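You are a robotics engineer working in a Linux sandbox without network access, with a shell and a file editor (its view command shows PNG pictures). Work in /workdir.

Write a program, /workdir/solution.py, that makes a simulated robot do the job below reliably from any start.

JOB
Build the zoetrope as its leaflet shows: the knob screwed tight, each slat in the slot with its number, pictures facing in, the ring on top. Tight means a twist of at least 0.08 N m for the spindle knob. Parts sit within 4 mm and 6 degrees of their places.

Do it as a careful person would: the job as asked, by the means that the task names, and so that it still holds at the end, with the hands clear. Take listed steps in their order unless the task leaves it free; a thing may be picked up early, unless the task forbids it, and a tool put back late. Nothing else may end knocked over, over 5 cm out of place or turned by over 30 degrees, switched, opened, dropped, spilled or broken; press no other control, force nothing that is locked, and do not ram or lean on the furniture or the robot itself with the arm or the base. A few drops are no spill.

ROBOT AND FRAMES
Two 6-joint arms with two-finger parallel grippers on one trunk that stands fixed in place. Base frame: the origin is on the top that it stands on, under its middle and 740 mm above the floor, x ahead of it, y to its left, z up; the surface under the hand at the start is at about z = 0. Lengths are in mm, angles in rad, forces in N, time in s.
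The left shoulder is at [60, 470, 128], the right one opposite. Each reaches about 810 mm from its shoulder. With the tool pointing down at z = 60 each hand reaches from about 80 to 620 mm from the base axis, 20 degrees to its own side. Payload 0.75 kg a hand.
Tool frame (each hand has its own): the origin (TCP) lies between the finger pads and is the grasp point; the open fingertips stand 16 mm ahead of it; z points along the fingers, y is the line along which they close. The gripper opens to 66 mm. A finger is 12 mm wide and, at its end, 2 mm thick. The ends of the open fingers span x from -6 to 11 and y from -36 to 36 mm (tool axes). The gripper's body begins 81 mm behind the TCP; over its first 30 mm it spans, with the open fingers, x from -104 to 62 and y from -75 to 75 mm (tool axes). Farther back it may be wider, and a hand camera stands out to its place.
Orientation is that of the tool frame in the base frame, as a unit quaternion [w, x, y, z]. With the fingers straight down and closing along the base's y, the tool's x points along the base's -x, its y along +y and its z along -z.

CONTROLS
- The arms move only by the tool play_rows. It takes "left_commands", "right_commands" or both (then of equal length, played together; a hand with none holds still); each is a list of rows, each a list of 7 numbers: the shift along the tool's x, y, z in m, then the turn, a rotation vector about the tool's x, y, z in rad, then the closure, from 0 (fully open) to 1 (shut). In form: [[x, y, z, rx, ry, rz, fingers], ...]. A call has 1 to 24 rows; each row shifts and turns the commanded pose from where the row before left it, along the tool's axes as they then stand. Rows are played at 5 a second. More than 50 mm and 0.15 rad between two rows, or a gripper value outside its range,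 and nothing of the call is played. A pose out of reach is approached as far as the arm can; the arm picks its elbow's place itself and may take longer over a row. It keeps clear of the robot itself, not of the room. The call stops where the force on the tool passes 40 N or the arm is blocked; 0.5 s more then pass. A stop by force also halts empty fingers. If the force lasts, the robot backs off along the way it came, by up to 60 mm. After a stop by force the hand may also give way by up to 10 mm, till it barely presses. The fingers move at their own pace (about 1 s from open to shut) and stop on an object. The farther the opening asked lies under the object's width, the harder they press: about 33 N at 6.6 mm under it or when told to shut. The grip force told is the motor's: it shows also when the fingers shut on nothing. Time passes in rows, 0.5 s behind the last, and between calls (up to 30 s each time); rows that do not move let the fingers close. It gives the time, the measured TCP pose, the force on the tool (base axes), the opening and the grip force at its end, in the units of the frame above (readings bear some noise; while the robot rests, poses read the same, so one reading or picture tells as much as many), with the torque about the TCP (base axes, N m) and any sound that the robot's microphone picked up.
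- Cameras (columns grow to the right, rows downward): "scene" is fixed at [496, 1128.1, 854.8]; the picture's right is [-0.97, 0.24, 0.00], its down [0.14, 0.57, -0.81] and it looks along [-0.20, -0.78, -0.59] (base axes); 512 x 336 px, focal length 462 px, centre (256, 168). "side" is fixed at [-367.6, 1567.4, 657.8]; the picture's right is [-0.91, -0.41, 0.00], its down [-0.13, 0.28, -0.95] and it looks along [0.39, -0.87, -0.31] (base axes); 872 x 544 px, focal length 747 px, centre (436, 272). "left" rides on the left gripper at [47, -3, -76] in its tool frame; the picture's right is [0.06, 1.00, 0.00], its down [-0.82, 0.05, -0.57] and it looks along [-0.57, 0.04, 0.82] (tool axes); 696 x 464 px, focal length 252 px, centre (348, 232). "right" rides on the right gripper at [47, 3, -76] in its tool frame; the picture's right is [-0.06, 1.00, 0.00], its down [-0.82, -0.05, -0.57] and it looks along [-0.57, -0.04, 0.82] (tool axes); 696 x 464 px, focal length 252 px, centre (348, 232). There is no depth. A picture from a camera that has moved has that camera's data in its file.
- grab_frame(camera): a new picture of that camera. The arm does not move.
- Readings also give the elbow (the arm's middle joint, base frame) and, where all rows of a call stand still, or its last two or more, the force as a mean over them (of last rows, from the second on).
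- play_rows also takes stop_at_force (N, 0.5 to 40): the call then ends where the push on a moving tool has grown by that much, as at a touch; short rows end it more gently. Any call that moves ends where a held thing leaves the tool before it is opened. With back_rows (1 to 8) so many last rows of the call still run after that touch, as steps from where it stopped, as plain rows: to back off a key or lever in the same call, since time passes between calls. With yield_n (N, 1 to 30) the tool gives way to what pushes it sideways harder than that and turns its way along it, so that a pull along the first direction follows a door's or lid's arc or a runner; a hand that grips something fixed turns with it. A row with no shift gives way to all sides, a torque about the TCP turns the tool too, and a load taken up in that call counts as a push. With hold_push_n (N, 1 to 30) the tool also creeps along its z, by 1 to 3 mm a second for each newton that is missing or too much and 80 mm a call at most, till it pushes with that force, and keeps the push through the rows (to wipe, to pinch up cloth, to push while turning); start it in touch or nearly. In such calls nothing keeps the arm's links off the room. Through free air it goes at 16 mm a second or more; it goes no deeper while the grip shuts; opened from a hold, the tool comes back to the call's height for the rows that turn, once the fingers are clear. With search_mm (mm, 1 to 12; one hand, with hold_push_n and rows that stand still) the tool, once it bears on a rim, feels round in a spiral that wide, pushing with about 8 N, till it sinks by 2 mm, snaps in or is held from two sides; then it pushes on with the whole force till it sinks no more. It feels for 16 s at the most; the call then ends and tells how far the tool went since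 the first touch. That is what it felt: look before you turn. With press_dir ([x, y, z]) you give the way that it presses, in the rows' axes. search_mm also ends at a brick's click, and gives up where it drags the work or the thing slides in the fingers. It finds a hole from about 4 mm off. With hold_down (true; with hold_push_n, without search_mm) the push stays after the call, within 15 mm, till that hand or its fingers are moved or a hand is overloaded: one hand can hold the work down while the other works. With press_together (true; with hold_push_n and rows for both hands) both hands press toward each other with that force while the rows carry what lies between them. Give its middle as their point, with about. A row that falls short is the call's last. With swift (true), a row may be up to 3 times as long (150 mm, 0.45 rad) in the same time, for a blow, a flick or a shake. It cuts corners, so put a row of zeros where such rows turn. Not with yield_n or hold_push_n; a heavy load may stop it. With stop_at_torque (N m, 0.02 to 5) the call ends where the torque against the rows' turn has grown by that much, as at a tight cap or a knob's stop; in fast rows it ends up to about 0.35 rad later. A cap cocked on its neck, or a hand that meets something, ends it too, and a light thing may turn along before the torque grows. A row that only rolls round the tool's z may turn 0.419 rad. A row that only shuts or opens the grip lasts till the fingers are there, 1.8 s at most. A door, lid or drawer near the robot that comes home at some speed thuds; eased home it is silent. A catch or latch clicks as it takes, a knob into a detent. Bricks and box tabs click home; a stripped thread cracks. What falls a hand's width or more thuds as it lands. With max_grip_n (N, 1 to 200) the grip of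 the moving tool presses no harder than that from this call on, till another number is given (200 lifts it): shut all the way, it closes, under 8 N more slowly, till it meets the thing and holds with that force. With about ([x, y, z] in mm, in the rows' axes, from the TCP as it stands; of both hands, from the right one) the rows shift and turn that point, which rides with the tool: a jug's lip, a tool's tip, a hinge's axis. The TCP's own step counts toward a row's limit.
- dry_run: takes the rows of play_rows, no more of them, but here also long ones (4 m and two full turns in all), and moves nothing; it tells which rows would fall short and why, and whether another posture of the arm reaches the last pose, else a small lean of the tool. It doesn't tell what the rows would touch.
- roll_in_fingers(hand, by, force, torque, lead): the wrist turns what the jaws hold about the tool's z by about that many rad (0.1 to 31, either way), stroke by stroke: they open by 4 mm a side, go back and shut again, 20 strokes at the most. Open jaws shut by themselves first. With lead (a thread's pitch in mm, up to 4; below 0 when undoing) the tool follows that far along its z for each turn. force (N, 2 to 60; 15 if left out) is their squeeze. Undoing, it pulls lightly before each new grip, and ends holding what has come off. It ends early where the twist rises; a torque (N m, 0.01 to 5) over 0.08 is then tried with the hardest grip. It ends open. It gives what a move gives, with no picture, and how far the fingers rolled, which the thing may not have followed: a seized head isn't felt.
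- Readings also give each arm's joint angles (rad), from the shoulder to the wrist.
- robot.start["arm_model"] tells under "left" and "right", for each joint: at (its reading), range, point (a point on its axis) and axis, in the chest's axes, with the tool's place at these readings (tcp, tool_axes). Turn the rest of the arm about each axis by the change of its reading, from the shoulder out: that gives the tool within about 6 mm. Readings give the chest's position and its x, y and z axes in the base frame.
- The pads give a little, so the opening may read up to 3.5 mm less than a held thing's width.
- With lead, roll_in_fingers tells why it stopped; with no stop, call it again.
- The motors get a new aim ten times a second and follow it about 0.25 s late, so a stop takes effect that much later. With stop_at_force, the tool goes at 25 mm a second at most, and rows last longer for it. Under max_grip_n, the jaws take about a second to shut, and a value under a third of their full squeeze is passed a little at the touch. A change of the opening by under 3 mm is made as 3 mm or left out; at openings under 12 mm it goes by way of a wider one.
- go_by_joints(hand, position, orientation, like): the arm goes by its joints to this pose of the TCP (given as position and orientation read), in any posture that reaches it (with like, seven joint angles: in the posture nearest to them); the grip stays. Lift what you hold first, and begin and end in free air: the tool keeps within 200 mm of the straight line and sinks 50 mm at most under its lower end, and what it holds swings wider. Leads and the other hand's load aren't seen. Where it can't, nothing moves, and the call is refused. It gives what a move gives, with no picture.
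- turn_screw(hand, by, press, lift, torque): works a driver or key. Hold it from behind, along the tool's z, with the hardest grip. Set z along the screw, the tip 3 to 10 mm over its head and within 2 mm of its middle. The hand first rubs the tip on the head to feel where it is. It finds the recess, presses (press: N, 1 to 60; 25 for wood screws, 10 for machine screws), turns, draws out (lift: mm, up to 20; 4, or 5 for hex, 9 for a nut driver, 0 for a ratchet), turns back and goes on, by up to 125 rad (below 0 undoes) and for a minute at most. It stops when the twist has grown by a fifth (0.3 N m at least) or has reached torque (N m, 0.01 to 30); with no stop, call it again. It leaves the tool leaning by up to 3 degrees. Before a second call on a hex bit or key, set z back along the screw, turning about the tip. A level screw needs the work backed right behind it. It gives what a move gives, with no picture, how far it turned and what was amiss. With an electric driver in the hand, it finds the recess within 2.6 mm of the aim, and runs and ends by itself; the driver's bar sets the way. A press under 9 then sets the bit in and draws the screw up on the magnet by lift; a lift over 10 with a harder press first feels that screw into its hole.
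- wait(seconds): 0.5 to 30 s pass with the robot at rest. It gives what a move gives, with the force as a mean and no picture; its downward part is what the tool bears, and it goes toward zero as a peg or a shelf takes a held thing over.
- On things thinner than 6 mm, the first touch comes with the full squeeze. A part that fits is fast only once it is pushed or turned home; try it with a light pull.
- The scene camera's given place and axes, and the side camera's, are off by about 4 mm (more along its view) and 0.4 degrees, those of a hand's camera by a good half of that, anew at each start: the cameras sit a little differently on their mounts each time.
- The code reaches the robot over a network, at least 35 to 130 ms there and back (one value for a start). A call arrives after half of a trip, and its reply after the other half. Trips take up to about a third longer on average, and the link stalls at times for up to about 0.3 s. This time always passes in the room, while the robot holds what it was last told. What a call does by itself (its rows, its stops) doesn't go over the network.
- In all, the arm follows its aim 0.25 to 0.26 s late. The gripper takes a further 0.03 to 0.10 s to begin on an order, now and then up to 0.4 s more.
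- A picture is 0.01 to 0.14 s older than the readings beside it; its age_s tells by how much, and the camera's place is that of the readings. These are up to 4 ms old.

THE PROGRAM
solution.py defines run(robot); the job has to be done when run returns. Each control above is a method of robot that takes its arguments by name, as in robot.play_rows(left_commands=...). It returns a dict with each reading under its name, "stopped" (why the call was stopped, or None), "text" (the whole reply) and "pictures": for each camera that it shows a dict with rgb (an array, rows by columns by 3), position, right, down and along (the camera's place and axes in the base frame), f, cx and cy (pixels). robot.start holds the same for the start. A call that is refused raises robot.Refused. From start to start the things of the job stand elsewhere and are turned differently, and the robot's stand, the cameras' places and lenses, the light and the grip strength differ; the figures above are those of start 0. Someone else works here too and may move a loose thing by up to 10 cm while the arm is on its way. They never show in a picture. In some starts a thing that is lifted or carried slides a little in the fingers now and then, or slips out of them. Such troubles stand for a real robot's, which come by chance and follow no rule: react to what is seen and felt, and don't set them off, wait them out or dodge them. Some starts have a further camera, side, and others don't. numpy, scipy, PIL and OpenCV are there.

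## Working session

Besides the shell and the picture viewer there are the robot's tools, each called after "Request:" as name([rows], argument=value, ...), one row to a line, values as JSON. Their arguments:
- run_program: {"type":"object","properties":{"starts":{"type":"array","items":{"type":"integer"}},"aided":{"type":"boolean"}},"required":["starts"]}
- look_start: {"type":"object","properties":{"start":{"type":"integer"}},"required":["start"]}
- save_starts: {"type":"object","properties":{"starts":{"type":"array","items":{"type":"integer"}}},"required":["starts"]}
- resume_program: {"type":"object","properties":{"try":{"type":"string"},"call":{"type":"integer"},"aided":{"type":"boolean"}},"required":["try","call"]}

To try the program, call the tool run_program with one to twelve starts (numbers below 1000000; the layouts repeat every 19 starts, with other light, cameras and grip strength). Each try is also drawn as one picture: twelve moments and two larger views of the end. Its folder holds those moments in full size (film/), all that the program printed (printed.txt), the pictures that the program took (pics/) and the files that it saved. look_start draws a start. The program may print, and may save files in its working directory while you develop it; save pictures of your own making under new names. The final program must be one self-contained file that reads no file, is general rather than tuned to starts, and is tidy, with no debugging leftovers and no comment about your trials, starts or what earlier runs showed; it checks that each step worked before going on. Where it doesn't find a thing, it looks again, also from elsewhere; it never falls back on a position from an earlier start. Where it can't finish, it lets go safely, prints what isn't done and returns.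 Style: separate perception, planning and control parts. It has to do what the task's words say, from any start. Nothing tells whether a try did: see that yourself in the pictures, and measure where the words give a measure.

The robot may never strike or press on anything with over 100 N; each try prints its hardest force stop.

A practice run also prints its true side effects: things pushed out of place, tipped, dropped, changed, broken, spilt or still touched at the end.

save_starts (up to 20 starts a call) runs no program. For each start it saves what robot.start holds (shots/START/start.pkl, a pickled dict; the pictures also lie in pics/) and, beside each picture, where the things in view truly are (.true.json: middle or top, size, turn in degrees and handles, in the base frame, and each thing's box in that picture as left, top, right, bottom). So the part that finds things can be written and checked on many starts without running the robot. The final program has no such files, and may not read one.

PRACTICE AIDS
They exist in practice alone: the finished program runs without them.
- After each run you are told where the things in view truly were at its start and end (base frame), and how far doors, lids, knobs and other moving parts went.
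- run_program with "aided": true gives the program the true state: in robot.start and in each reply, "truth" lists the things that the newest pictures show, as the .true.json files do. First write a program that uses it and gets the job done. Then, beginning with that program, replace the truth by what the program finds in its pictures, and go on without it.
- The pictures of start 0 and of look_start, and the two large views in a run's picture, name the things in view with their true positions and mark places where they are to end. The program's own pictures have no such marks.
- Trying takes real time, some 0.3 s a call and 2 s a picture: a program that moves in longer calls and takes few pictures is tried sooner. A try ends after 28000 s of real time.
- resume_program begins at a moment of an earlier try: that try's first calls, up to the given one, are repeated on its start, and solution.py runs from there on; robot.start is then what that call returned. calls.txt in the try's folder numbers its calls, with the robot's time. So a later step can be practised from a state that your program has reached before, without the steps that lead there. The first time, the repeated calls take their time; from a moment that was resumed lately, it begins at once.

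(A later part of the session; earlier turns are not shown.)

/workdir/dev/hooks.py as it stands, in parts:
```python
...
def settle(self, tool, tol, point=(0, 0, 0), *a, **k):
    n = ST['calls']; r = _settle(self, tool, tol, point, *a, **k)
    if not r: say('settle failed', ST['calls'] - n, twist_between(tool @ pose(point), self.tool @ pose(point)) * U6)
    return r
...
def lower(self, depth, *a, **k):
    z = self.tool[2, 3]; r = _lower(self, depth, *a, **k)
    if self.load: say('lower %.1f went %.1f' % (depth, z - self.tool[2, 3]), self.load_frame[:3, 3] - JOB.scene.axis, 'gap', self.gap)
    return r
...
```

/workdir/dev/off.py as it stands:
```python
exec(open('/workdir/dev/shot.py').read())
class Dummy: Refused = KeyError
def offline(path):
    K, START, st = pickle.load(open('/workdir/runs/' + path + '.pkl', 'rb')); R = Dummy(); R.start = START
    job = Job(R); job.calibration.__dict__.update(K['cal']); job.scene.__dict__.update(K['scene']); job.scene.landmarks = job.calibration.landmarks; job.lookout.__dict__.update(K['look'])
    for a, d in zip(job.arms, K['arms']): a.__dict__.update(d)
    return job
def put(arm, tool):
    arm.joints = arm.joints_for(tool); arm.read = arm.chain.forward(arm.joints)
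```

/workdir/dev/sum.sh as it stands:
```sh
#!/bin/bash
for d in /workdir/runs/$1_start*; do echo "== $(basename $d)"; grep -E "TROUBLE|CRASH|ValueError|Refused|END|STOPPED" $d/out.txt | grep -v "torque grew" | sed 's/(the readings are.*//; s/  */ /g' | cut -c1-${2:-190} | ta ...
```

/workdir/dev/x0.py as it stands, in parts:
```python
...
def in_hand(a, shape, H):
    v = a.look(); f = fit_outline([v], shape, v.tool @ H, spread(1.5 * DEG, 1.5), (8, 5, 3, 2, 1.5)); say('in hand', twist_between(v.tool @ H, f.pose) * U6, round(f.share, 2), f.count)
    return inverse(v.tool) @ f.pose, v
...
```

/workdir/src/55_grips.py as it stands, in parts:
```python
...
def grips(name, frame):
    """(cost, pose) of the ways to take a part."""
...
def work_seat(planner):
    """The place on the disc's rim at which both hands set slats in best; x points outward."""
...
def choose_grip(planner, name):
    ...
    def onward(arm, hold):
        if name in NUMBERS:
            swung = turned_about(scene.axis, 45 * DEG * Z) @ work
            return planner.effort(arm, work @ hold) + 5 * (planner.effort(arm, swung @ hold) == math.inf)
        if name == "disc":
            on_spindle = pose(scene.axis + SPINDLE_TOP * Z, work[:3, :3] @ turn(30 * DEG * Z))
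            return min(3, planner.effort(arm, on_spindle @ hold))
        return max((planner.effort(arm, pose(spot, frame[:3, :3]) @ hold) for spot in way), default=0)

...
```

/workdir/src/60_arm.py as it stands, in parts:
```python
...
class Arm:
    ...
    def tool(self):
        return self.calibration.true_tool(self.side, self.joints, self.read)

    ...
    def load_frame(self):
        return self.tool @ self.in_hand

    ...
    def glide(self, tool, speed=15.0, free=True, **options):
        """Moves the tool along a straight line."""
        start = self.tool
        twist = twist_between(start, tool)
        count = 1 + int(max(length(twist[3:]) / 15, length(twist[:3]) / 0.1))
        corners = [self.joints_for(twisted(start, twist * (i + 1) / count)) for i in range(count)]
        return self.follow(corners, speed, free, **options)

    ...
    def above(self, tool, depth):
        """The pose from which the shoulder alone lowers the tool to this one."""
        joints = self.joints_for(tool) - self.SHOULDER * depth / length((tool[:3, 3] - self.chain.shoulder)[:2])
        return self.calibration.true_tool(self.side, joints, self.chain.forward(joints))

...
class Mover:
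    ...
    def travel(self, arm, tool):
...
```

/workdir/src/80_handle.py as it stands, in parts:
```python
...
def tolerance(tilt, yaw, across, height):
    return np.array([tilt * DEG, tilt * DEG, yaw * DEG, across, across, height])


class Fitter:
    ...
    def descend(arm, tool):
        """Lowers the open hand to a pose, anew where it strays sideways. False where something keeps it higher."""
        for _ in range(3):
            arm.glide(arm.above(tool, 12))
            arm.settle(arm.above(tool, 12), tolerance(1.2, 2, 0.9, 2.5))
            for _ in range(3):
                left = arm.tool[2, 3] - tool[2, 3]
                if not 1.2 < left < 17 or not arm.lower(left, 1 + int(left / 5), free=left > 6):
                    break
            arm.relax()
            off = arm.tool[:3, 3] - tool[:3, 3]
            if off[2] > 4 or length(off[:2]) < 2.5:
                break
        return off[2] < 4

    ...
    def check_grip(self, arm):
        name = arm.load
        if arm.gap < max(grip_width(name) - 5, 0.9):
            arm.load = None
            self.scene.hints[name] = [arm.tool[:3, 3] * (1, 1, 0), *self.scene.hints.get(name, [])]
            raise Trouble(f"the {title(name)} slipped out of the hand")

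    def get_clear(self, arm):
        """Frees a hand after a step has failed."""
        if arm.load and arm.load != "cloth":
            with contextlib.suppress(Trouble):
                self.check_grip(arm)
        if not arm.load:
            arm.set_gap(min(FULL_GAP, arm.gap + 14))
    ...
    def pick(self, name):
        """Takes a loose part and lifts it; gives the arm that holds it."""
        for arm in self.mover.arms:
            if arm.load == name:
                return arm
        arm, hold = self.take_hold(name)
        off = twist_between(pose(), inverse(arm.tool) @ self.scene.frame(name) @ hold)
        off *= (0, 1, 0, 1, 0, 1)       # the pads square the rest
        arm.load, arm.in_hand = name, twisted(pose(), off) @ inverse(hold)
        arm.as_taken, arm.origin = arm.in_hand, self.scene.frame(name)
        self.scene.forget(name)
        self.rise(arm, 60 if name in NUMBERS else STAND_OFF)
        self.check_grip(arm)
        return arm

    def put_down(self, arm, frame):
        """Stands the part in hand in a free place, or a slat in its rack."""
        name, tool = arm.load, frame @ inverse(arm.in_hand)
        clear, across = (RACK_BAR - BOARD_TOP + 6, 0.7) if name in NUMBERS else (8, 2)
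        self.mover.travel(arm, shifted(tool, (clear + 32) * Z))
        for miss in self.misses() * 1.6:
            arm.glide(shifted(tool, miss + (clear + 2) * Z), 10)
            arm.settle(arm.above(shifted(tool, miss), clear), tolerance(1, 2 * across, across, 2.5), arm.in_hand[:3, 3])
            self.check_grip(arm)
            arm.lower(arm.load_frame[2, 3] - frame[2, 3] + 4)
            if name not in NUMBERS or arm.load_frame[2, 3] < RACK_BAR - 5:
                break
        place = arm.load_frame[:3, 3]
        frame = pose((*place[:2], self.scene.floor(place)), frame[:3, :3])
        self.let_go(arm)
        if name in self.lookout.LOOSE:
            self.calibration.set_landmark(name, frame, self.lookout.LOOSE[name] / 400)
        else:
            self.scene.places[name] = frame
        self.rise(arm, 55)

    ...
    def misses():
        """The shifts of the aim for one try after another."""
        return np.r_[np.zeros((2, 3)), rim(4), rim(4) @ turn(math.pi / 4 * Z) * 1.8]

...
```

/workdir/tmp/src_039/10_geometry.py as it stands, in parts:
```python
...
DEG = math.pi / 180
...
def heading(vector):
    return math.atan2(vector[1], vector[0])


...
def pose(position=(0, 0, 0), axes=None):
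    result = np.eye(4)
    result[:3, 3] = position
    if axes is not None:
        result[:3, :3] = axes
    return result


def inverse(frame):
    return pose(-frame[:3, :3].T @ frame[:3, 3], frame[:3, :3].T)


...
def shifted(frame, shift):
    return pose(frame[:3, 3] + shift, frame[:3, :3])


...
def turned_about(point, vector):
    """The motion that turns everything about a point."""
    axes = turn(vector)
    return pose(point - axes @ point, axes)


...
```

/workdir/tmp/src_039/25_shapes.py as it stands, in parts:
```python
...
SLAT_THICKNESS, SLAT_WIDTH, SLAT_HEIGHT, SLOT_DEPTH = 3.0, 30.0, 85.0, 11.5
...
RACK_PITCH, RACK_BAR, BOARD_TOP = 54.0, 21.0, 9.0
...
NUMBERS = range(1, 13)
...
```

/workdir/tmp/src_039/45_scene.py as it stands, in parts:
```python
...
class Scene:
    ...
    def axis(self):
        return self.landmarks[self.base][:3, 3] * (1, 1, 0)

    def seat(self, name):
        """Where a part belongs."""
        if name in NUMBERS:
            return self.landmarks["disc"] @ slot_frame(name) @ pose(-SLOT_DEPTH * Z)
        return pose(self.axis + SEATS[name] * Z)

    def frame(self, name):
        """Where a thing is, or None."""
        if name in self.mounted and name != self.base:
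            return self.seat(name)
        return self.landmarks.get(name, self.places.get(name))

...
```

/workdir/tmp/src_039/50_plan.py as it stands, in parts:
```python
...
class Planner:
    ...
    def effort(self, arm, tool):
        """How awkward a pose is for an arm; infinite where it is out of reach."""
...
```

```bash
cd /workdir && dev/sum.sh 042 | cut -c1-200; grep -h "descend" runs/042_*/out.txt | awk '{print $4}' | sort | uniq -c; grep "descend False" runs/042_*/out.txt | cut -c1-150
```

```text
== 042_start143
 100 146 STOPPED stopped in row 7 (left hand): the held thing left the tool; the commanded pose is now the measured one
 100 146 TROUBLE pick the bearing slipped out of the hand
 625 951 TROUBLE insert_slat the right hand cannot reach [132. -1. 166.]
 625 951 TROUBLE insert_slat the right hand cannot reach [132. -1. 166.]
 625 951 TROUBLE insert_slat the right hand cannot reach [132. -1. 166.]
 625 951 TROUBLE insert_slat the right hand cannot reach [132. -1. 166.]
 680 1004 END ['foot', 'bearing', 'disc', 'spacer', 'knob', 1, 2, 3, 4, 5, 6, 7, 8, 9] cpu 65
== 042_start144
 596 937 END ['foot', 'bearing', 'disc', 'spacer', 'knob', 1, 2, 3, 4, 5, 6, 7, 8, 9, 10, 11, 12, 'ring'] cpu 62
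== 042_start150
 778 1120 TROUBLE check_seat the ring does not sit in its place
 810 1168 END ['foot', 'bearing', 'disc', 'spacer', 'knob', 1, 2, 3, 4, 5, 6, 7, 8, 9, 10, 11, 12, 'ring'] cpu 72
== 042_start151
 658 1022 END ['foot', 'bearing', 'disc', 'spacer', 'knob', 1, 2, 3, 4, 5, 6, 7, 8, 9, 10, 11, 12, 'ring'] cpu 82
== 042_start152
 640 986 END ['foot', 'bearing', 'disc', 'spacer', 'knob', 1, 2, 3, 4, 5, 6, 7, 8, 9, 10, 11, 12, 'ring'] cpu 62
== 042_start153
 648 1004 END ['foot', 'bearing', 'disc', 'spacer', 'knob', 1, 2, 3, 4, 5, 6, 7, 8, 9, 10, 11, 12, 'ring'] cpu 87
== 042_start154
 664 1060 END ['foot', 'bearing', 'disc', 'spacer', 'knob', 1, 2, 3, 4, 5, 6, 7, 8, 9, 10, 11, 12, 'ring'] cpu 72
== 042_start155
 684 1059 END ['foot', 'bearing', 'disc', 'spacer', 'knob', 1, 2, 3, 4, 5, 6, 7, 8, 9, 10, 11, 12, 'ring'] cpu 68
== 042_start156
 687 1055 END ['foot', 'bearing', 'disc', 'spacer', 'knob', 1, 2, 3, 4, 5, 6, 7, 8, 9, 10, 11, 12, 'ring'] cpu 70
== 042_start157
 642 964 END ['foot', 'bearing', 'disc', 'spacer', 'knob', 1, 2, 3, 4, 5, 6, 7, 8, 9, 10, 11, 12, 'ring'] cpu 64
== 042_start158
 649 1056 END ['foot', 'bearing', 'disc', 'spacer', 'knob', 1, 2, 3, 4, 5, 6, 7, 8, 9, 10, 11, 12, 'ring'] cpu 68
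== 042_start159
 666 1037 END ['foot', 'bearing', 'disc', 'spacer', 'knob', 1, 2, 3, 4, 5, 6, 7, 8, 9, 10, 11, 12, 'ring'] cpu 66
      5 False
    233 True
runs/042_start143/out.txt: 390   588    descend False calls 6 off [-0.4 -0.4 -0.2 -1.4  0.4  4.2]
runs/042_start143/out.txt: 600   913    descend False calls 7 off [ 0.2 -0.6 -0.  -0.4 -0.6  6.2]
runs/042_start150/out.txt: 610   881    descend False calls 6 off [0.5 0.2 0.3 0.4 0.4 5.3]
runs/042_start150/out.txt: 633   915    descend False calls 6 off [ 0.3 -0.2 -0.2 -0.7 -0.6  6.2]
runs/042_start159/out.txt: 546   858    descend False calls 6 off [-0.1 -0.5  0.2  0.4 -0.   5.1]
```

```bash
cd /workdir && python dev/plays.py 042_start143 r 592 602; echo; python dev/plays.py 042_start143 l 383 392; echo; sed -n '/ 60[0-9] /,/ 65[0-9] /p' runs/042_start150/out.txt | cut -c1-200 | head -50
```

```text
592 follow  20 dq   227  1028 -1010   -19     3  2186 | cmd-q     1   -26    45   -12   -27    23 | aim-q     2    -2   -19     0     5     3 [ 473.6 -128.7  133.6]
594 follow   2 dq     0   -11   130     7  -146     5 | cmd-q    -4   -51    52   -11   -29    20 | aim-q    -2   -29     8     0    -3    -1 [ 475.8 -124.9  100.4]
595 nudge    1 dq    -2    -9     2   -11    -1    -3 | cmd-q    -2   -52    43   -14   -21    17 | aim-q     2   -20    -2    -1     5    -1 [ 477.8 -127.2  104.7]
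596 nudge    1 dq     0    -2     0     4     0     2 | cmd-q    -2   -52    44    -7   -25    14 | aim-q     0   -19     0     5     0    -5 [ 477.2 -126.4  105.7]
597 nudge    3 dq     0     3    13    -1   -11    -1 | cmd-q    -3   -13    31   -10   -14    19 | aim-q     0    20   -13     1    11     1 [ 476.9 -126.7  100.4]
598 nudge    2 dq     0     0     1     0    -5     0 | cmd-q    -3   -11    29   -10    -9    19 | aim-q     0    13    -1     0     5     0 [ 477.4 -126.3  100. ]
599 nudge    2 dq     0     3    -1     0     6     0 | cmd-q    -3   -14    30   -10   -15    19 | aim-q     0     9     0    -1    -2     0 [ 476.5 -127.    98.7]
600 follow   1 dq     0     0    -7     0    10     0 | cmd-q    -3   -22    37   -10   -25    19 | aim-q     0     2     6    -1   -11     0 [ 476.1 -127.3  100.7]
601 set_gap  2 dq     0     0     0    -1     0     2 | cmd-q    -3   -22    37   -10   -25    18 | aim-q     0     2     1     0    -3    -1 [ 476.2 -127.2  100.8]
602 follow   7 dq    -1     6  -163     0   153    -1 | cmd-q    -2   -28    42   -10   -23    19 | aim-q     0     3    -6    -1     4     0 [ 476.5 -127.3  146.2]

383 follow  21 dq    15   935  -850    -3   -77  2117 | cmd-q    25   -31    66     6   -42    17 | aim-q     9   -22    31    -6   -18     6 [517.  207.5 137.6]
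385 follow   3 dq     8   -15   157     0  -141     0 | cmd-q    27   -62    75     5   -51    13 | aim-q     5   -40    22    -5   -21    -1 [509.8 206.8  98.7]
386 nudge    1 dq     1   -15     8     2    -9    -5 | cmd-q    23   -61    71    11   -46    11 | aim-q    -1   -21     5     3    -2    -1 [509.5 206.  103.8]
387 nudge    3 dq     0     0    20     1   -17    -1 | cmd-q    23   -18    43     8   -27    14 | aim-q     0    22   -20    -1    17     1 [508.3 206.7  98.1]
388 nudge    1 dq     0     0     0     0     0     0 | cmd-q    23   -20    43     8   -27    14 | aim-q     0    10     0     0     0     0 [508.3 206.7  98. ]
389 nudge    1 dq     0     0     0     0     0     0 | cmd-q    23   -20    43     8   -26    14 | aim-q     0    10     0     0     0     0 [508.3 206.7  97.9]
390 follow   1 dq     0     0     0    -1     2     0 | cmd-q    22   -28    43     9   -28    14 | aim-q     0     2     0     1    -2     0 [507.9 207.   97.8]
391 set_gap  2 dq     0     0    -1     0     1     0 | cmd-q    22   -28    44     9   -29    14 | aim-q     0     2     1     0    -1     0 [507.9 206.9  97.9]
392 follow   7 dq     0   -13  -125     0   140     8 | cmd-q    21   -56    47     8   -30     9 | aim-q     0   -20    -4     0     1    -6 [508.  207.  142.3]

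 398   606   check_load R -> v75 fit(0.91,48) d[ 0.2 -0.4 -1.2  2.2 -0.7 -0.4] slid [ 0.   0.   0.1 -0.8  0.2  1.5]est [251.6   1.3 112.9] ^0.6>-14 true [253.0, 2.0, 113.0] ^1>-104.0
 398   606   confirm_base R v75
 398   606    sight v75 disc -> True fit(0.99,333) d[-0.   0.   0.  -0.  -0.4 -0. ] m1 est [166.5  23.9  61.3] ^0.1>75 true [168.0, 25.0, 61.0] ^0>-15.0
 404   612   lower 14.9 went 10.5 [ 65.8 -19.2  59.8] gap 1.7
 405   614   lower 13.0 went 7.5 [ 65.8 -18.9  52.4] gap 1.7
 407   617   swing_round R 0.52 -> None
 408   618   lower 4.0 went 2.5 [67.2 16.8 54.3] gap 1.7
 411   623  check_seat 3
 412   623   sight v76 disc -> True fit(0.99,275) d[-0.1  0.  -1.4  0.8 -0.4 -0.1] m1 est [167.3  23.5  61.3] ^0.1>104 true [168.0, 25.0, 61.0] ^0>14.0
 412   623   fit_at_seat v76 3 -> fit(0.92,49) fit(0.92,49) d[ 0.4 -0.4 -1.3  0.7  0.3 -1. ] est [233.9  39.9  94.2] ^0.5>13 true [234.0, 41.0, 94.0] ^0>-76.0
 412   623  KEPT 4
 412   623  insert_slat 4
 412   623   bring_slot_round 4
 412   623   pick 4
 412   623    choose_grip 4 -> (L,[ 0.  -3.5 84. ]^180.0>90,25.00) tool [509.8 200.5  93.5]^0.1>-89
 416   631    refit v77 4 -> True fit(1.00,53) d[-0.  -0.7  0.3  1.9 -1.3 -0. ] est [511.1 202.7  52. ] ^0.6>1 true [511.0, 204.0, 52.0] ^0>-90.0
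 424   639    descend True calls 8 off [ 0.   0.   0.  -0.2  0.7  1.4]
 425   640    close_on L -> True gap 1.9 off [-0.2 -0.1 -0.1  0.3  0.1  1.2]
 429   646   check_load L -> v78 fit(1.00,53) d[-0.  -0.7  0.3  1.9 -1.3 -0. ] slid [-0.   0.  -0.4  0.7  0.5 -0.1]est [253.4   1.8 113.9] ^0.7>-16 true [254.0, 3.0, 114.0] ^1>-106.0
 429   646   confirm_base L v78
 429   646    sight v78 disc -> True fit(0.96,279) d[ 0.  -0.1 -0.  -0.2 -0.2 -0. ] m1 est [167.2  23.4  61.3] ^0.0>104 true [168.0, 25.0, 61.0] ^0>14.0
 434   652   lower 14.4 went 7.4 [ 66.  -17.7  62.3] gap 1.7
 600   867   sight v97 disc -> True fit(0.94,89) d[ 0.   0.1  0.2 -0.8 -0.3  0. ] m1 est [166.6  23.9  61.3] ^0.0>-76 true [168.0, 25.0, 61.0] ^0>-166.0
 600   867   fit_at_seat v97 9 -> fit(0.94,50) fit(0.94,50) d[-0.5 -0.4  0.3  0.2  0.   0.3] est [232.5  41.3  95.6] ^0.7>15 true [233.0, 42.0, 95.0] ^0>-75.0
 600   867  KEPT 10
 600   867  insert_slat 10
 600   867   bring_slot_round 10
 600   867   pick 10
 600   867    choose_grip 10 -> (R,[ 0.   3.5 84. ]^180.0>-90,25.00) tool [ 506.8 -141.6   93.8]^0.4>86
 604   875    refit v98 10 -> True fit(0.81,43) d[ 0.2 -0.1 -1.2  1.8  0.2 -0.3] est [ 508.6 -145.1   52.1] ^0.5>-5 true [508.0, -143.0, 52.0] ^0>-94.0
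 610   881    descend False calls 6 off [0.5 0.2 0.3 0.4 0.4 5.3]
 612   884    close_on R -> False gap 24.9 off [ 0.8 -0.2  0.2  0.7  0.4 53.9]
 612   884    find 10
 612   884     read_racks 
 624   903     read_racks  -> None [(10, [507.0, -144.0]), (11, [497.0, -307.0]), (12, [511.0, 258.0])]
 624   903    choose_grip 10 -> (R,[ 0.   3.5 84. ]^180.0>-90,25.00) tool [ 507.7 -140.8   93.7]^0.1>86
 627   909    refit v103 10 -> True fit(1.00,53) d[-0.1 -0.1  0.4  0.6 -1.   0. ] est [ 508.  -145.3   52.2] ^0.2>-4 true [508.0, -143.0, 52.0] ^0>-94.0
 633   915    descend False calls 6 off [ 0.3 -0.2 -0.2 -0.7 -0.6  6.2]
 635   918    close_on R -> False gap 25.5 off [ 0.7 -0.8  0.  -0.1 -0.3 51.9]
 635   918    find 10
 635   918     read_racks 
 646   935     read_racks  -> None [(10, [507.0, -145.0]), (11, [497.0, -307.0]), (12, [510.0, 258.0])]
 646   935    choose_grip 10 -> (R,[ 0.   3.5 84. ]^180.0>-90,25.00) tool [ 507.7 -141.1   93.7]^0.2>86
 649   941    refit v108 10 -> True fit(1.00,63) d[-0.1  0.1  0.1  0.3 -0.8  0.1] est [ 507.7 -145.4   52.3] ^0.4>-4 true [508.0, -143.0, 52.0] ^0>-94.0
 655   947    descend True calls 6 off [ 0.4 -0.6  0.2  0.8  0.4  1.5]
```

```bash
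cd /workdir && grep -B6 -A8 "descend False" runs/042_start159/out.txt | cut -c1-200;  python dev/plays.py 042_start159 r 538 548;python dev/plays.py 042_start159 l 538 548; python dev/plays.py 042_start150 r 602 636; python dev/plays.py 042_start150 l 602 636; grep -h "descend True" runs/042_*/out.txt | python -c "
import sys,re,numpy as np
a=[]
for l in sys.stdin:
    m=re.search(r'calls (\d+) off \[(.*)\]',l); a.append([int(m[1])]+list(map(float,m[2].split())))
a=np.array(a); print(np.percentile(a,[1,5,25,50,75,95,99],axis=0).round(1))"
```

```text
 536   842  KEPT 10
 536   842  insert_slat 10
 536   842   bring_slot_round 10
 536   842   pick 10
 536   842    choose_grip 10 -> (R,[ 0.  -3.5 84. ]^180.0>90,25.00) tool [ 509.9 -138.1   93.9]^0.4>-90
 540   852    refit v91 10 -> True fit(0.98,62) d[0.2 0.5 0.4 0.4 1.2 0.5] est [ 511.  -133.7   53. ] ^0.2>0 true [511.0, -136.0, 52.0] ^0>-90.0
 546   858    descend False calls 6 off [-0.1 -0.5  0.2  0.4 -0.   5.1]
 547   860    close_on R -> False gap 25.0 off [ 0.2 -0.8  0.2  1.1  0.8 52.8]
 547   860    find 10
 547   860     read_racks 
 559   880     read_racks  -> None [(10, [510.0, -135.0]), (11, [511.0, -297.0]), (12, [477.0, 262.0])]
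 559   880    choose_grip 10 -> (R,[-0.   3.5 84. ]^180.0>-90,25.00) tool [ 510.4 -130.9   93.9]^0.1>90
 562   886    refit v96 10 -> True fit(0.92,58) d[-0.1 -0.3  0.4  1.6 -1.2  0.4] est [ 511.7 -135.6   52.9] ^0.3>0 true [511.0, -136.0, 52.0] ^0>-90.0
 569   892    descend True calls 7 off [-0.1 -0.  -0.1 -0.4 -0.5  3.2]
 570   894    close_on R -> True gap 1.9 off [-0.2  0.1 -0.1 -0.1 -0.3  2.7]
539 follow  21 dq   152  1152 -1234   -21    96  2219 | cmd-q     4   -48    96   -13   -50    27 | aim-q     3   -22    23    -4   -16     7 [ 510.2 -140.   134. ]
541 follow   2 dq     0   -43   200     6  -171     2 | cmd-q    -4   -63    76    -6   -40    14 | aim-q    -5   -33    10     5    -6   -11 [ 510.  -138.7   98.5]
542 nudge    1 dq    -1   -16     4    -5    -6    -9 | cmd-q    -1   -57    66   -14   -30    22 | aim-q     1   -15    -4    -5     6     3 [ 511.7 -139.3  106.4]
543 nudge    3 dq     0    16    -2     0     3     0 | cmd-q    -2   -32    68    -9   -34    21 | aim-q     0     9     2     0    -3     0 [ 511.1 -139.7   98.1]
544 nudge    1 dq     0     1     0     0    -3     0 | cmd-q    -2   -28    68    -9   -31    21 | aim-q     0     9     0     0     3     0 [ 511.6 -139.3   97.6]
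545 nudge    1 dq     0     0     0     0     0     0 | cmd-q    -1   -28    68    -9   -31    22 | aim-q     0     9     0     0     3     0 [ 511.7 -139.6   97.6]
546 follow   1 dq     0     0    -4     1     7     0 | cmd-q    -1   -35    72   -10   -39    22 | aim-q     1     2     4    -1    -4     0 [ 511.1 -139.9   98.8]
547 follow   7 dq     0    45  -244     2   192    -1 | cmd-q     1   -60   122   -13   -62    19 | aim-q     2     0     7    -3    -1    -1 [ 511.9 -138.9  146.5]
538 follow  15 dq  -774 -1054  1217   -12  -196  -237 | cmd-q     2     1    -6    -7     7     2 | aim-q    12   -11     1   -21     1    13 [302.2 336.1 258.5]
548 set_gap  2 dq    -1    -3     6     0    -2     0 | cmd-q     3     4   -11    -7     8     3 | aim-q     1   -13     0    -7     0     1 [301.4 336.8 257.7]
603 follow  12 dq   154  1096 -1143   -24    62  -863 | cmd-q    -2   -37    67   -16   -34     9 | aim-q     1     3   -22    -2     8    -5 [ 505.6 -139.1  134.4]
605 follow   2 dq    -7   -10   141     2  -144    20 | cmd-q    -5   -75    90   -10   -50    15 | aim-q     0   -46    33     4   -22     1 [ 510.6 -140.    97.5]
606 nudge    1 dq    -1   -18    13     7    -9    -7 | cmd-q    -1   -70    79   -10   -40    13 | aim-q     1   -18     1     4     3     1 [ 509.6 -139.4  103.5]
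607 nudge    3 dq     1     7     5     3    -4    -2 | cmd-q    -3   -38    70   -15   -37    16 | aim-q    -1    14    -5    -3     4     2 [ 508.7 -139.    98.3]
608 nudge    2 dq     0     0     0     0     0     0 | cmd-q    -3   -35    70   -15   -37    16 | aim-q     0    11     0     0     0     0 [ 508.8 -138.9   98.2]
609 nudge    1 dq    -1     5    -1     0     2     0 | cmd-q    -2   -39    71   -15   -39    16 | aim-q     1     6     1     0    -2     0 [ 508.7 -139.3   95.9]
610 follow   1 dq     0     0    -9    -1     7     0 | cmd-q    -2   -44    81   -15   -45    16 | aim-q     1     2    11     0    -8     0 [ 509.2 -139.1   98.5]
611 set_gap  2 dq     0     0     0     0     0     0 | cmd-q    -2   -44    81   -15   -46    16 | aim-q     1     2     3     0    -3     0 [ 509.2 -139.1   98.5]
612 follow   7 dq     0    24  -207     1   175     1 | cmd-q     1   -57   107   -16   -54    13 | aim-q     3     8    -6    -2     5    -1 [ 509.9 -138.7  147.1]
614 follow  12 dq  -126 -1100  1197    -4   -86   861 | cmd-q    15   -38    29   -16    -3    40 | aim-q    -5    -7    -3    -1     3     4 [ 298.1 -337.1  258.1]
619 set_gap  2 dq    -4    -1     2     2     0    -5 | cmd-q    20   -37    26   -18    -3    44 | aim-q     1   -15     3    -4    -2     8 [ 298.1 -338.1  257.6]
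621 follow   9 dq  -202   -46   455   -19 -1063    35 | cmd-q     5   -38    29   -50   -11    48 | aim-q    -4   -10     3     2   -13   -10 [ 408.7 -363.9  178.2]
623 follow   6 dq   370   221  -210  -369    59   586 | cmd-q    16   -10    18   -55     4    60 | aim-q     6     0    -3    -8     3    10 [ 418.8 -242.8  177.3]
625 set_gap  2 dq     3     0     0    -2    -4    -1 | cmd-q    14   -11    18   -53     8    60 | aim-q     1     1    -6    -2     7     5 [ 418.8 -241.3  177.8]
626 follow  15 dq   -34   954 -1460   384  1105 -1487 | cmd-q    -4   -61   113   -11   -59     8 | aim-q    -5   -18    23     6   -11    -3 [ 509.4 -137.   136.3]
628 follow   3 dq    -5   -47   217     4  -180   -15 | cmd-q    -1   -78    97   -15   -52    18 | aim-q     0   -39    21     0   -12     5 [ 509.6 -139.6   98. ]
629 nudge    1 dq     2   -15     9    -1    -2    11 | cmd-q     0   -74    88   -10   -45    16 | aim-q    -2   -18     2     8     2    -4 [ 508.4 -139.6  103.8]
630 nudge    3 dq     0     4     9     1    -4     1 | cmd-q    -1   -39    75   -15   -42    16 | aim-q     0    17    -9    -1     4    -1 [ 507.4 -140.3   99. ]
631 nudge    2 dq     0     0     0    -1    -3    -1 | cmd-q    -1   -36    75   -15   -39    16 | aim-q     0    12     0     1     3     1 [ 508.  -140.    98.8]
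632 nudge    2 dq     0     0     3     0    -2     0 | cmd-q    -1   -37    72   -14   -37    16 | aim-q     0    12    -3     1     5     1 [ 507.8 -140.2   97.8]
633 follow   1 dq     0     1    -7     0     7     1 | cmd-q    -1   -47    79   -15   -46    15 | aim-q     0     1     4     1    -4     0 [ 507.7 -140.2   99.5]
634 set_gap  2 dq     0    -1    11     0   -11     0 | cmd-q    -1   -46    68   -15   -35    16 | aim-q     0     3   -12     1    12     1 [ 507.7 -140.3   96.7]
635 follow   7 dq     0    15  -190     0   162    -4 | cmd-q     2   -55   101   -15   -51    16 | aim-q     2    11   -12     0    12     2 [ 508.5 -139.5  145.3]
636 follow  12 dq  -130 -1093  1167     7   -71   882 | cmd-q    21   -32    25   -16     1    41 | aim-q    -3     2   -10     0     9     1 [ 296.9 -337.2  258.6]
602 follow  12 dq  -694  -703   602    -3    74   107 | cmd-q   -11    -4    -3    -5     8    -8 | aim-q    11    -3    -8   -21    13    17 [302.  343.2 257.6]
613 set_gap  2 dq    -1    -4     5    -1     0     1 | cmd-q   -10     0    -9    -4     8    -9 | aim-q     1   -11    -1    -6     4     5 [300.8 344.3 257.1]
615 follow   8 dq   -45    90   339  -101 -1071   159 | cmd-q    -8    11     0    -8    -7    -4 | aim-q     1     1     6   -24    -9    19 [426.4 305.8 175.4]
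617 follow   5 dq  -145  -104   102  -231    26   353 | cmd-q   -11    -3   -12     1    11   -18 | aim-q    -6   -14    -4     4    17   -11 [422.3 394.5 176.9]
620 follow  10 dq   206    41  -472   309  1061  -501 | cmd-q    -4    10   -13     1     5   -11 | aim-q     1    -5     5     9    -3    -1 [306.1 341.5 259.4]
[[ 3.  -0.6 -0.7 -0.4 -1.1 -1.2 -2.5]
 [ 3.  -0.4 -0.5 -0.3 -0.9 -0.9 -1.6]
 [ 3.  -0.2 -0.3 -0.1 -0.2 -0.4 -0.4]
 [ 4.   0.  -0.1  0.   0.3  0.1  0.1]
 [ 5.   0.2  0.1  0.2  0.7  0.6  0.8]
 [ 7.   0.4  0.4  0.3  1.2  1.2  2.4]
 [ 8.   0.7  0.6  0.4  1.7  1.5  3.2]]
```

```bash
cd /workdir && grep -n "RACK_BAR\|BOARD_TOP" src/10_geometry.py src/25_shapes.py | head; cat runs/042_start143/printed.txt | tail -30; ls runs/042_start143/film; tail -20 runs/042_start143/calls.txt | cut -c1-200
```

```text
src/25_shapes.py:13:RACK_PITCH, RACK_BAR, BOARD_TOP = 54.0, 21.0, 9.0
src/25_shapes.py:20:RACK_PLACES = [pose((0, (i - 2.5) * RACK_PITCH, BOARD_TOP)) for i in range(6)]
src/25_shapes.py:130:    return joined([placed(slat_outline(eye - place[:3, 3], RACK_BAR - BOARD_TOP + 2), place) for place in RACK_PLACES])
src/25_shapes.py:167:    corners = [(x, y, BOARD_TOP) for x, y in ((0, -BOARD_HALF), (BOARD_NEAR, -BOARD_HALF),
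Stopped: the right hand cannot reach [132.  -1. 166.]. Not done: slat 10, slat 11, slat 12, ring.
00_0s.png
01_42s.png
02_79s.png
03_119s.png
04_168s.png
05_257s.png
06_319s.png
07_448s.png
08_616s.png
09_807s.png
10_896s.png
11_1004s.png
661 982.5 s play_rows
662 983.3 s play_rows
663 984.5 s play_rows
664 985.3 s play_rows
665 986.0 s play_rows
666 986.8 s play_rows
667 987.6 s play_rows
668 988.3 s play_rows
669 989.5 s play_rows
670 990.3 s play_rows
671 991.0 s play_rows
672 992.3 s play_rows
673 993.3 s play_rows
674 994.0 s play_rows
675 994.8 s play_rows
676 996.0 s play_rows
677 996.7 s play_rows
678 998.9 s play_rows
679 1001.1 s play_rows
680 1004.4 s play_rows
```

View /workdir/runs/042_start143/film.png

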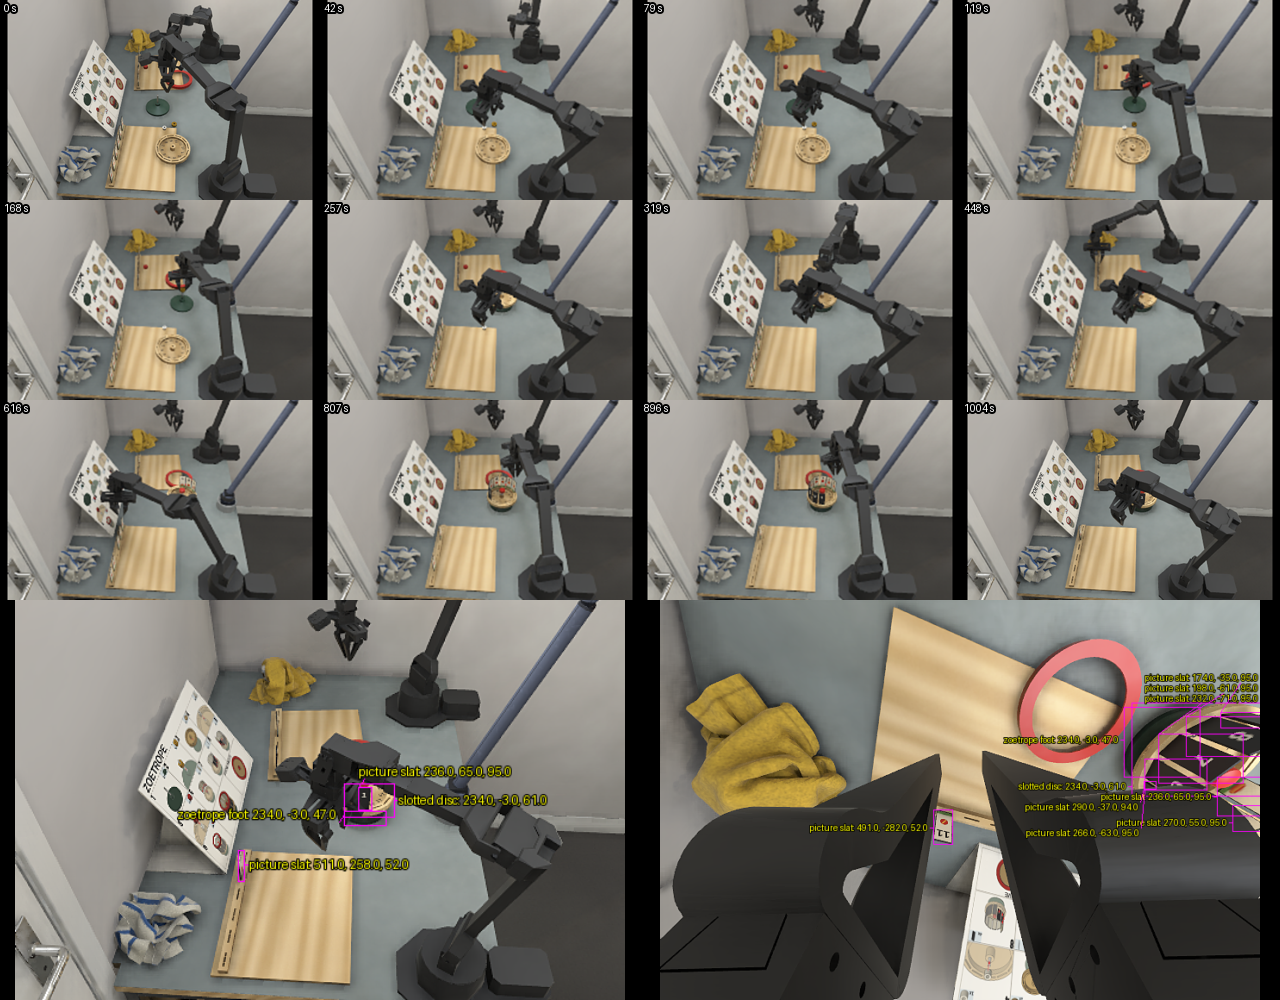

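```bash
cd /workdir && cat dev/ed.py && cat src/45_scene.py && grep -n "def slot_frame" -A6 src/*.py
```

```text
import glob
def sub(old, new, count=1):
    hits = [f for f in sorted(glob.glob('/workdir/src/*.py')) if old in open(f).read()]
    assert len(hits) == 1 and (count is None or open(hits[0]).read().count(old) == count), (hits, old[:80], [open(h).read().count(old) for h in hits])
    s = open(hits[0]).read(); open(hits[0], 'w').write(s.replace(old, new))
def redef(head, new):
    """Replaces the def (or method) that begins with head."""
    hits = [f for f in sorted(glob.glob('/workdir/src/*.py')) if head in open(f).read()]
    assert len(hits) == 1 and open(hits[0]).read().count(head) == 1, (hits, head)
    L = open(hits[0]).read().split('\n'); i = next(i for i, l in enumerate(L) if head in l); ind = len(L[i]) - len(L[i].lstrip()); j = i + 1
    while j < len(L) and (not L[j].strip() or len(L[j]) - len(L[j].lstrip()) > ind): j += 1
    while not L[j - 1].strip(): j -= 1
    new = new.strip('\n')
    if not new:
        while j < len(L) - 1 and not L[j].strip(): j += 1
    L[i:j] = new.split('\n') if new else []; open(hits[0], 'w').write('\n'.join(L))


# ======================================================================================
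# Perception: what is known of the table
# ======================================================================================

class Scene:
    """Where each thing is, and how far the zoetrope is built. Slats go by their numbers."""

    def __init__(self, calibration):
        self.landmarks = calibration.landmarks
        self.places = {}            # things that lie or stand loose
        self.hints = {}             # where a thing that is not yet found may be
        self.boards = {}
        self.cloths = []            # the middles of crumpled cloths, under which a small part may lie
        self.mounted = ["foot"]     # in the order of building

    @property
    def base(self):
        """The landmark that tells where the spindle is."""
        return "disc" if "disc" in self.mounted else "foot"

    @property
    def axis(self):
        return self.landmarks[self.base][:3, 3] * (1, 1, 0)

    def seat(self, name):
        """Where a part belongs."""
        if name in NUMBERS:
            return self.landmarks["disc"] @ slot_frame(name) @ pose(-SLOT_DEPTH * Z)
        return pose(self.axis + SEATS[name] * Z)

    def frame(self, name):
        """Where a thing is, or None."""
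        if name in self.mounted and name != self.base:
            return self.seat(name)
        return self.landmarks.get(name, self.places.get(name))

    def forget(self, name):
        """Drops a loose thing's place, keeping it as a hint."""
        frame = self.landmarks.pop(name, self.places.pop(name, None))
        if frame is not None:
            self.hints[name] = [frame[:3, 3]]

    def turn_disc(self, angle):
        """Notes that the disc has turned, and with it whatever stands on it."""
        motion = turned_about(self.axis, angle * Z)
        for frames in (self.places, self.landmarks):
            frames.update({name: motion @ frame for name, frame in frames.items()
                           if name != "foot" and length((frame[:3, 3] - self.axis)[:2]) < DISC_RADIUS})

    def things(self, but=()):
        frames = {name: self.frame(name) for name in [*self.mounted, *self.landmarks, *self.places] if name not in but}
        return {name: frame for name, frame in frames.items() if frame is not None}

    def hulls(self, but=()):
        return [carry(frame, body) for name, frame in self.things(but).items() for body in bodies(name)]

    @property
    def far_wall(self):
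        """The x beyond which the wall behind the leaflet may stand."""
        return self.places["leaflet"][0, 3] + LEAFLET_DEPTH if "leaflet" in self.places else math.inf

    def floor(self, points, skirt=0.0):
        """The height of the table or board under some points; skirt widens the boards."""
        height = np.zeros(np.shape(points)[:-1])
        for board in self.boards.values():
            x, y, _ = np.moveaxis(carry(inverse(board), points), -1, 0)
            over = (x > BOARD_NEAR - skirt) & (x < BOARD_FAR + skirt) & (np.abs(y) < BOARD_HALF + skirt)
            height = np.maximum(height, BOARD_TOP * over)
        return height

    def shape(self, name):
        """The outline that a thing shows as the building stands."""
        if name in TUBES:
            return lambda eye: tube_outline(eye, TUBES[name])
        if name == "foot" and "bearing" in self.mounted:
            return lambda eye: joined([foot_base_outline(eye), spindle_outline(eye, SEATS["disc"])])
        if name == "disc":
            slots = [number for number in NUMBERS if number not in self.mounted]
            return lambda eye: disc_outline(eye, slots, name not in self.mounted)
        return {"foot": foot_outline, "ring": ring_outline}.get(name, lambda eye: slat_outline(eye, 14))
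src/25_shapes.py:61:def slot_frame(number):
src/25_shapes.py-62-    """A slot's mouth in the disc's frame (slot 12 lies along x): x outward, z up."""
src/25_shapes.py-63-    angle = -number * math.pi / 6
src/25_shapes.py-64-    return pose(SLOT_RADIUS * toward(angle) + RIM_TOP * Z, turn(angle * Z))
src/25_shapes.py-65-
src/25_shapes.py-66-
src/25_shapes.py-67-def slot_outline(number):
```

```bash
cd /workdir && cp -r src tmp/src_042 && python - <<'E'
import sys; sys.path.insert(0,'dev'); from ed import *
sub('''            swung = turned_about(scene.axis, 45 * DEG * Z) @ work
            return planner.effort(arm, work @ hold) + 5 * (planner.effort(arm, swung @ hold) == math.inf)
''','''            way_in = [scene.seat(name) @ pose((out, 0, SLOT_DEPTH + up)) for out, up in ((0, 0), (35, 14))]
            stuck = planner.effort(arm, turned_about(scene.axis, 45 * DEG * Z) @ work @ hold) == math.inf
            return min(30, max(planner.effort(arm, place @ hold) for place in way_in)) + 5 * stuck
''')
sub('''            for _ in range(3):
                left = arm.tool[2, 3] - tool[2, 3]
                if not 1.2 < left < 17 or not arm.lower(left, 1 + int(left / 5), free=left > 6):
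                    break
''','''            for extra in (0, 0, 3, 6):      # friction grows with the reach
                left = arm.tool[2, 3] - tool[2, 3]
                if not 1.2 < left < 17 or not arm.lower(left + extra, 1 + int(left / 5), free=left > 6):
                    break
''')
sub('''        arm.as_taken, arm.origin = arm.in_hand, self.scene.frame(name)
''','''        arm.as_taken, arm.origin = arm.in_hand, arm.load_frame
''')
sub('''        name, tool = arm.load, frame @ inverse(arm.in_hand)
        clear, across = (RACK_BAR - BOARD_TOP + 6, 0.7) if name in NUMBERS else (8, 2)
        self.mover.travel(arm, shifted(tool, (clear + 32) * Z))
        for miss in self.misses() * 1.6:
            arm.glide(shifted(tool, miss + (clear + 2) * Z), 10)
            arm.settle(arm.above(shifted(tool, miss), clear), tolerance(1, 2 * across, across, 2.5), arm.in_hand[:3, 3])
            self.check_grip(arm)
            arm.lower(arm.load_frame[2, 3] - frame[2, 3] + 4)
            if name not in NUMBERS or arm.load_frame[2, 3] < RACK_BAR - 5:
                break
''','''        name = arm.load
        slot, across = (RACK_BAR - BOARD_TOP, 0.7) if name in NUMBERS else (0, 2)
        entry = shifted(frame, slot * Z) @ inverse(arm.in_hand)
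        self.mover.travel(arm, shifted(entry, 40 * Z))
        for miss in self.misses() * 1.6:
            arm.glide(shifted(entry, miss + 10 * Z), 10)
            arm.settle(arm.above(shifted(entry, miss), 8), tolerance(1, 2 * across, across, 2.5), arm.in_hand[:3, 3])
            self.check_grip(arm)
            arm.lower(arm.load_frame[2, 3] - frame[2, 3] + 4)
            if not slot or arm.load_frame[2, 3] < frame[2, 3] + slot - 5:
                break
''')
E
cat > tmp/t1.py <<'E'
exec(open('/workdir/dev/off.py').read())
import glob, os
for d in sorted(glob.glob('/workdir/runs/04[12]_*'))+sorted(glob.glob('/workdir/runs/038_*')):
    if not os.path.exists(d+'/k_2.pkl'): continue
    j = offline(os.path.basename(d)+'/k_2'); p=j.planner; sc=j.scene; work=work_seat(p)
    out=[]
    for arm in j.arms:
        for _,h in grips(1,pose()):
            row=[]
            for a in (-20,0,20):
                m=turned_about(sc.axis,a*DEG*Z)@work
                row.append(max(p.effort(arm,m@pose((o,0,u))@h) for o,u in ((0,0),(35,14))))
            row.append(p.effort(arm,turned_about(sc.axis,45*DEG*Z)@work@h))
            out.append(arm.side[0]+' '+' '.join('%4.1f'%r for r in row))
    print(os.path.basename(d), sc.axis[:2].round(), round(heading(work[:3,0])/DEG), ' | '.join(out))
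E
python tmp/t1.py
```

```text
041_start143 [230.  -1.] -180 l  0.0  0.1  0.7  1.2 | l  0.8  1.1  inf  1.7 | r  1.5  inf  0.8  0.5 | r  0.6  0.1  0.0  0.1
041_start162 [235.   5.] -180 l  0.0  0.1  0.5  1.0 | l  0.8  1.1  inf  1.6 | r  inf  inf  0.8  0.5 | r  0.8  0.1  0.0  0.1
042_start143 [235.   1.] -180 l  0.0  0.1  0.7  1.2 | l  0.8  1.1  inf  1.8 | r  inf  inf  0.8  0.5 | r  0.6  0.1  0.0  0.1
042_start144 [235.   2.] -180 l  0.0  0.1  0.7  1.3 | l  0.8  1.1  inf  1.8 | r  1.6  inf  0.9  0.5 | r  0.8  0.1  0.0  0.1
042_start150 [168.  24.] -15 l  2.2  1.4  1.0  inf | l  2.1  0.9  0.2  0.0 | r  0.1  0.7  2.5  2.8 | r  1.1  inf  2.8  2.9
042_start151 [231.  -0.] -180 l  0.0  0.1  0.7  1.3 | l  0.8  inf  inf  1.8 | r  inf  1.1  0.8  0.5 | r  0.7  0.1  0.1  0.2
042_start152 [234.  20.] -165 l  0.0  0.2  0.9  1.1 | l  1.0  inf  1.5  1.5 | r  inf  0.9  0.6  0.4 | r  0.5  0.1  0.1  0.2
042_start153 [228.   1.] -180 l  0.0  0.1  0.7  1.2 | l  0.8  1.1  inf  1.8 | r  1.5  inf  0.8  0.5 | r  0.7  0.1  0.0  0.1
042_start154 [232.   1.] -180 l  0.1  0.1  0.7  1.2 | l  0.8  1.1  inf  1.8 | r  inf  inf  0.8  0.5 | r  0.7  0.1  0.0  0.1
042_start155 [231.   2.] -180 l  0.0  0.1  0.6  1.1 | l  0.8  inf  inf  1.7 | r  inf  1.1  0.8  0.5 | r  0.7  0.1  0.0  0.1
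042_start156 [232.  -3.] -180 l  0.0  0.1  0.8  1.4 | l  0.8  inf  inf  1.9 | r  1.4  inf  0.9  0.5 | r  0.6  0.1  0.0  0.1
042_start157 [235.  22.] -165 l  0.0  0.1  0.8  1.0 | l  1.0  inf  1.5  1.4 | r  inf  0.9  0.6  0.4 | r  0.5  0.2  0.1  0.2
042_start158 [237.   1.] -180 l  0.0  0.1  0.7  1.4 | l  0.8  inf  inf  1.8 | r  1.6  inf  0.8  0.5 | r  0.8  0.1  0.0  0.1
042_start159 [277.  -5.] -180 l  0.1  0.3  1.0  2.2 | l  0.7  1.1  inf  2.6 | r  inf  1.1  0.8  0.5 | r  0.8  0.2  0.1  0.2
038_start113 [228.  -0.] -180 l  0.0  0.1  0.7  1.3 | l  0.8  inf  1.6  1.8 | r  inf  1.1  0.8  0.5 | r  0.7  0.1  0.1  0.2
038_start115 [236.  -1.] -180 l  0.1  0.1  0.7  1.3 | l  0.8  1.1  inf  1.9 | r  inf  inf  0.8  0.5 | r  0.7  0.1  0.0  0.1
038_start118 [225.  -2.] -180 l  0.0  0.1  0.7  1.3 | l  0.8  inf  1.6  1.8 | r  1.4  inf  0.9  0.6 | r  0.6  0.1  0.0  0.1
038_start119 [237.  17.] -165 l  0.0  0.2  0.9  1.2 | l  1.0  inf  1.6  1.6 | r  inf  0.9  0.6  0.4 | r  0.4  0.1  0.1  0.2
038_start120 [232.   3.] -180 l  0.0  0.1  0.6  1.1 | l  0.8  inf  inf  1.7 | r  1.6  inf  0.9  0.5 | r  0.8  0.1  0.0  0.1
038_start126 [235.  14.] -165 l  0.0  0.2  1.1  1.3 | l  1.0  inf  1.7  1.7 | r  inf  0.9  0.6  0.4 | r  0.4  0.1  0.1  0.2
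038_start127 [233.  52.] -135 l  0.1  0.5  1.3  0.8 | l  inf  1.1  1.7  1.0 | r  1.0  0.6  0.4  0.3 | r  0.5  0.3  0.3  0.5
038_start128 [231.   1.] -180 l  0.0  0.1  0.6  1.2 | l  0.8  inf  inf  1.7 | r  1.5  inf  0.8  0.5 | r  0.7  0.1  0.0  0.1
038_start130 [283.  -1.] -180 l  0.1  0.2  1.0  2.2 | l  0.8  1.2  inf  2.5 | r  inf  1.1  0.8  0.5 | r  0.9  0.2  0.1  0.2
038_start132 [228.  -1.] -180 l  0.0  0.1  0.7  1.3 | l  0.8  inf  inf  1.8 | r  inf  1.1  0.8  0.5 | r  0.7  0.1  0.1  0.2
038_start134 [238.   2.] -180 l  0.0  0.1  0.6  1.2 | l  0.8  1.1  inf  1.8 | r  inf  inf  0.8  0.5 | r  0.8  0.1  0.0  0.1
038_start137 [235.   1.] -180 l  0.0  0.1  0.7  1.2 | l  0.8  inf  inf  1.8 | r  1.5  inf  0.9  0.5 | r  0.7  0.1  0.0  0.1
```

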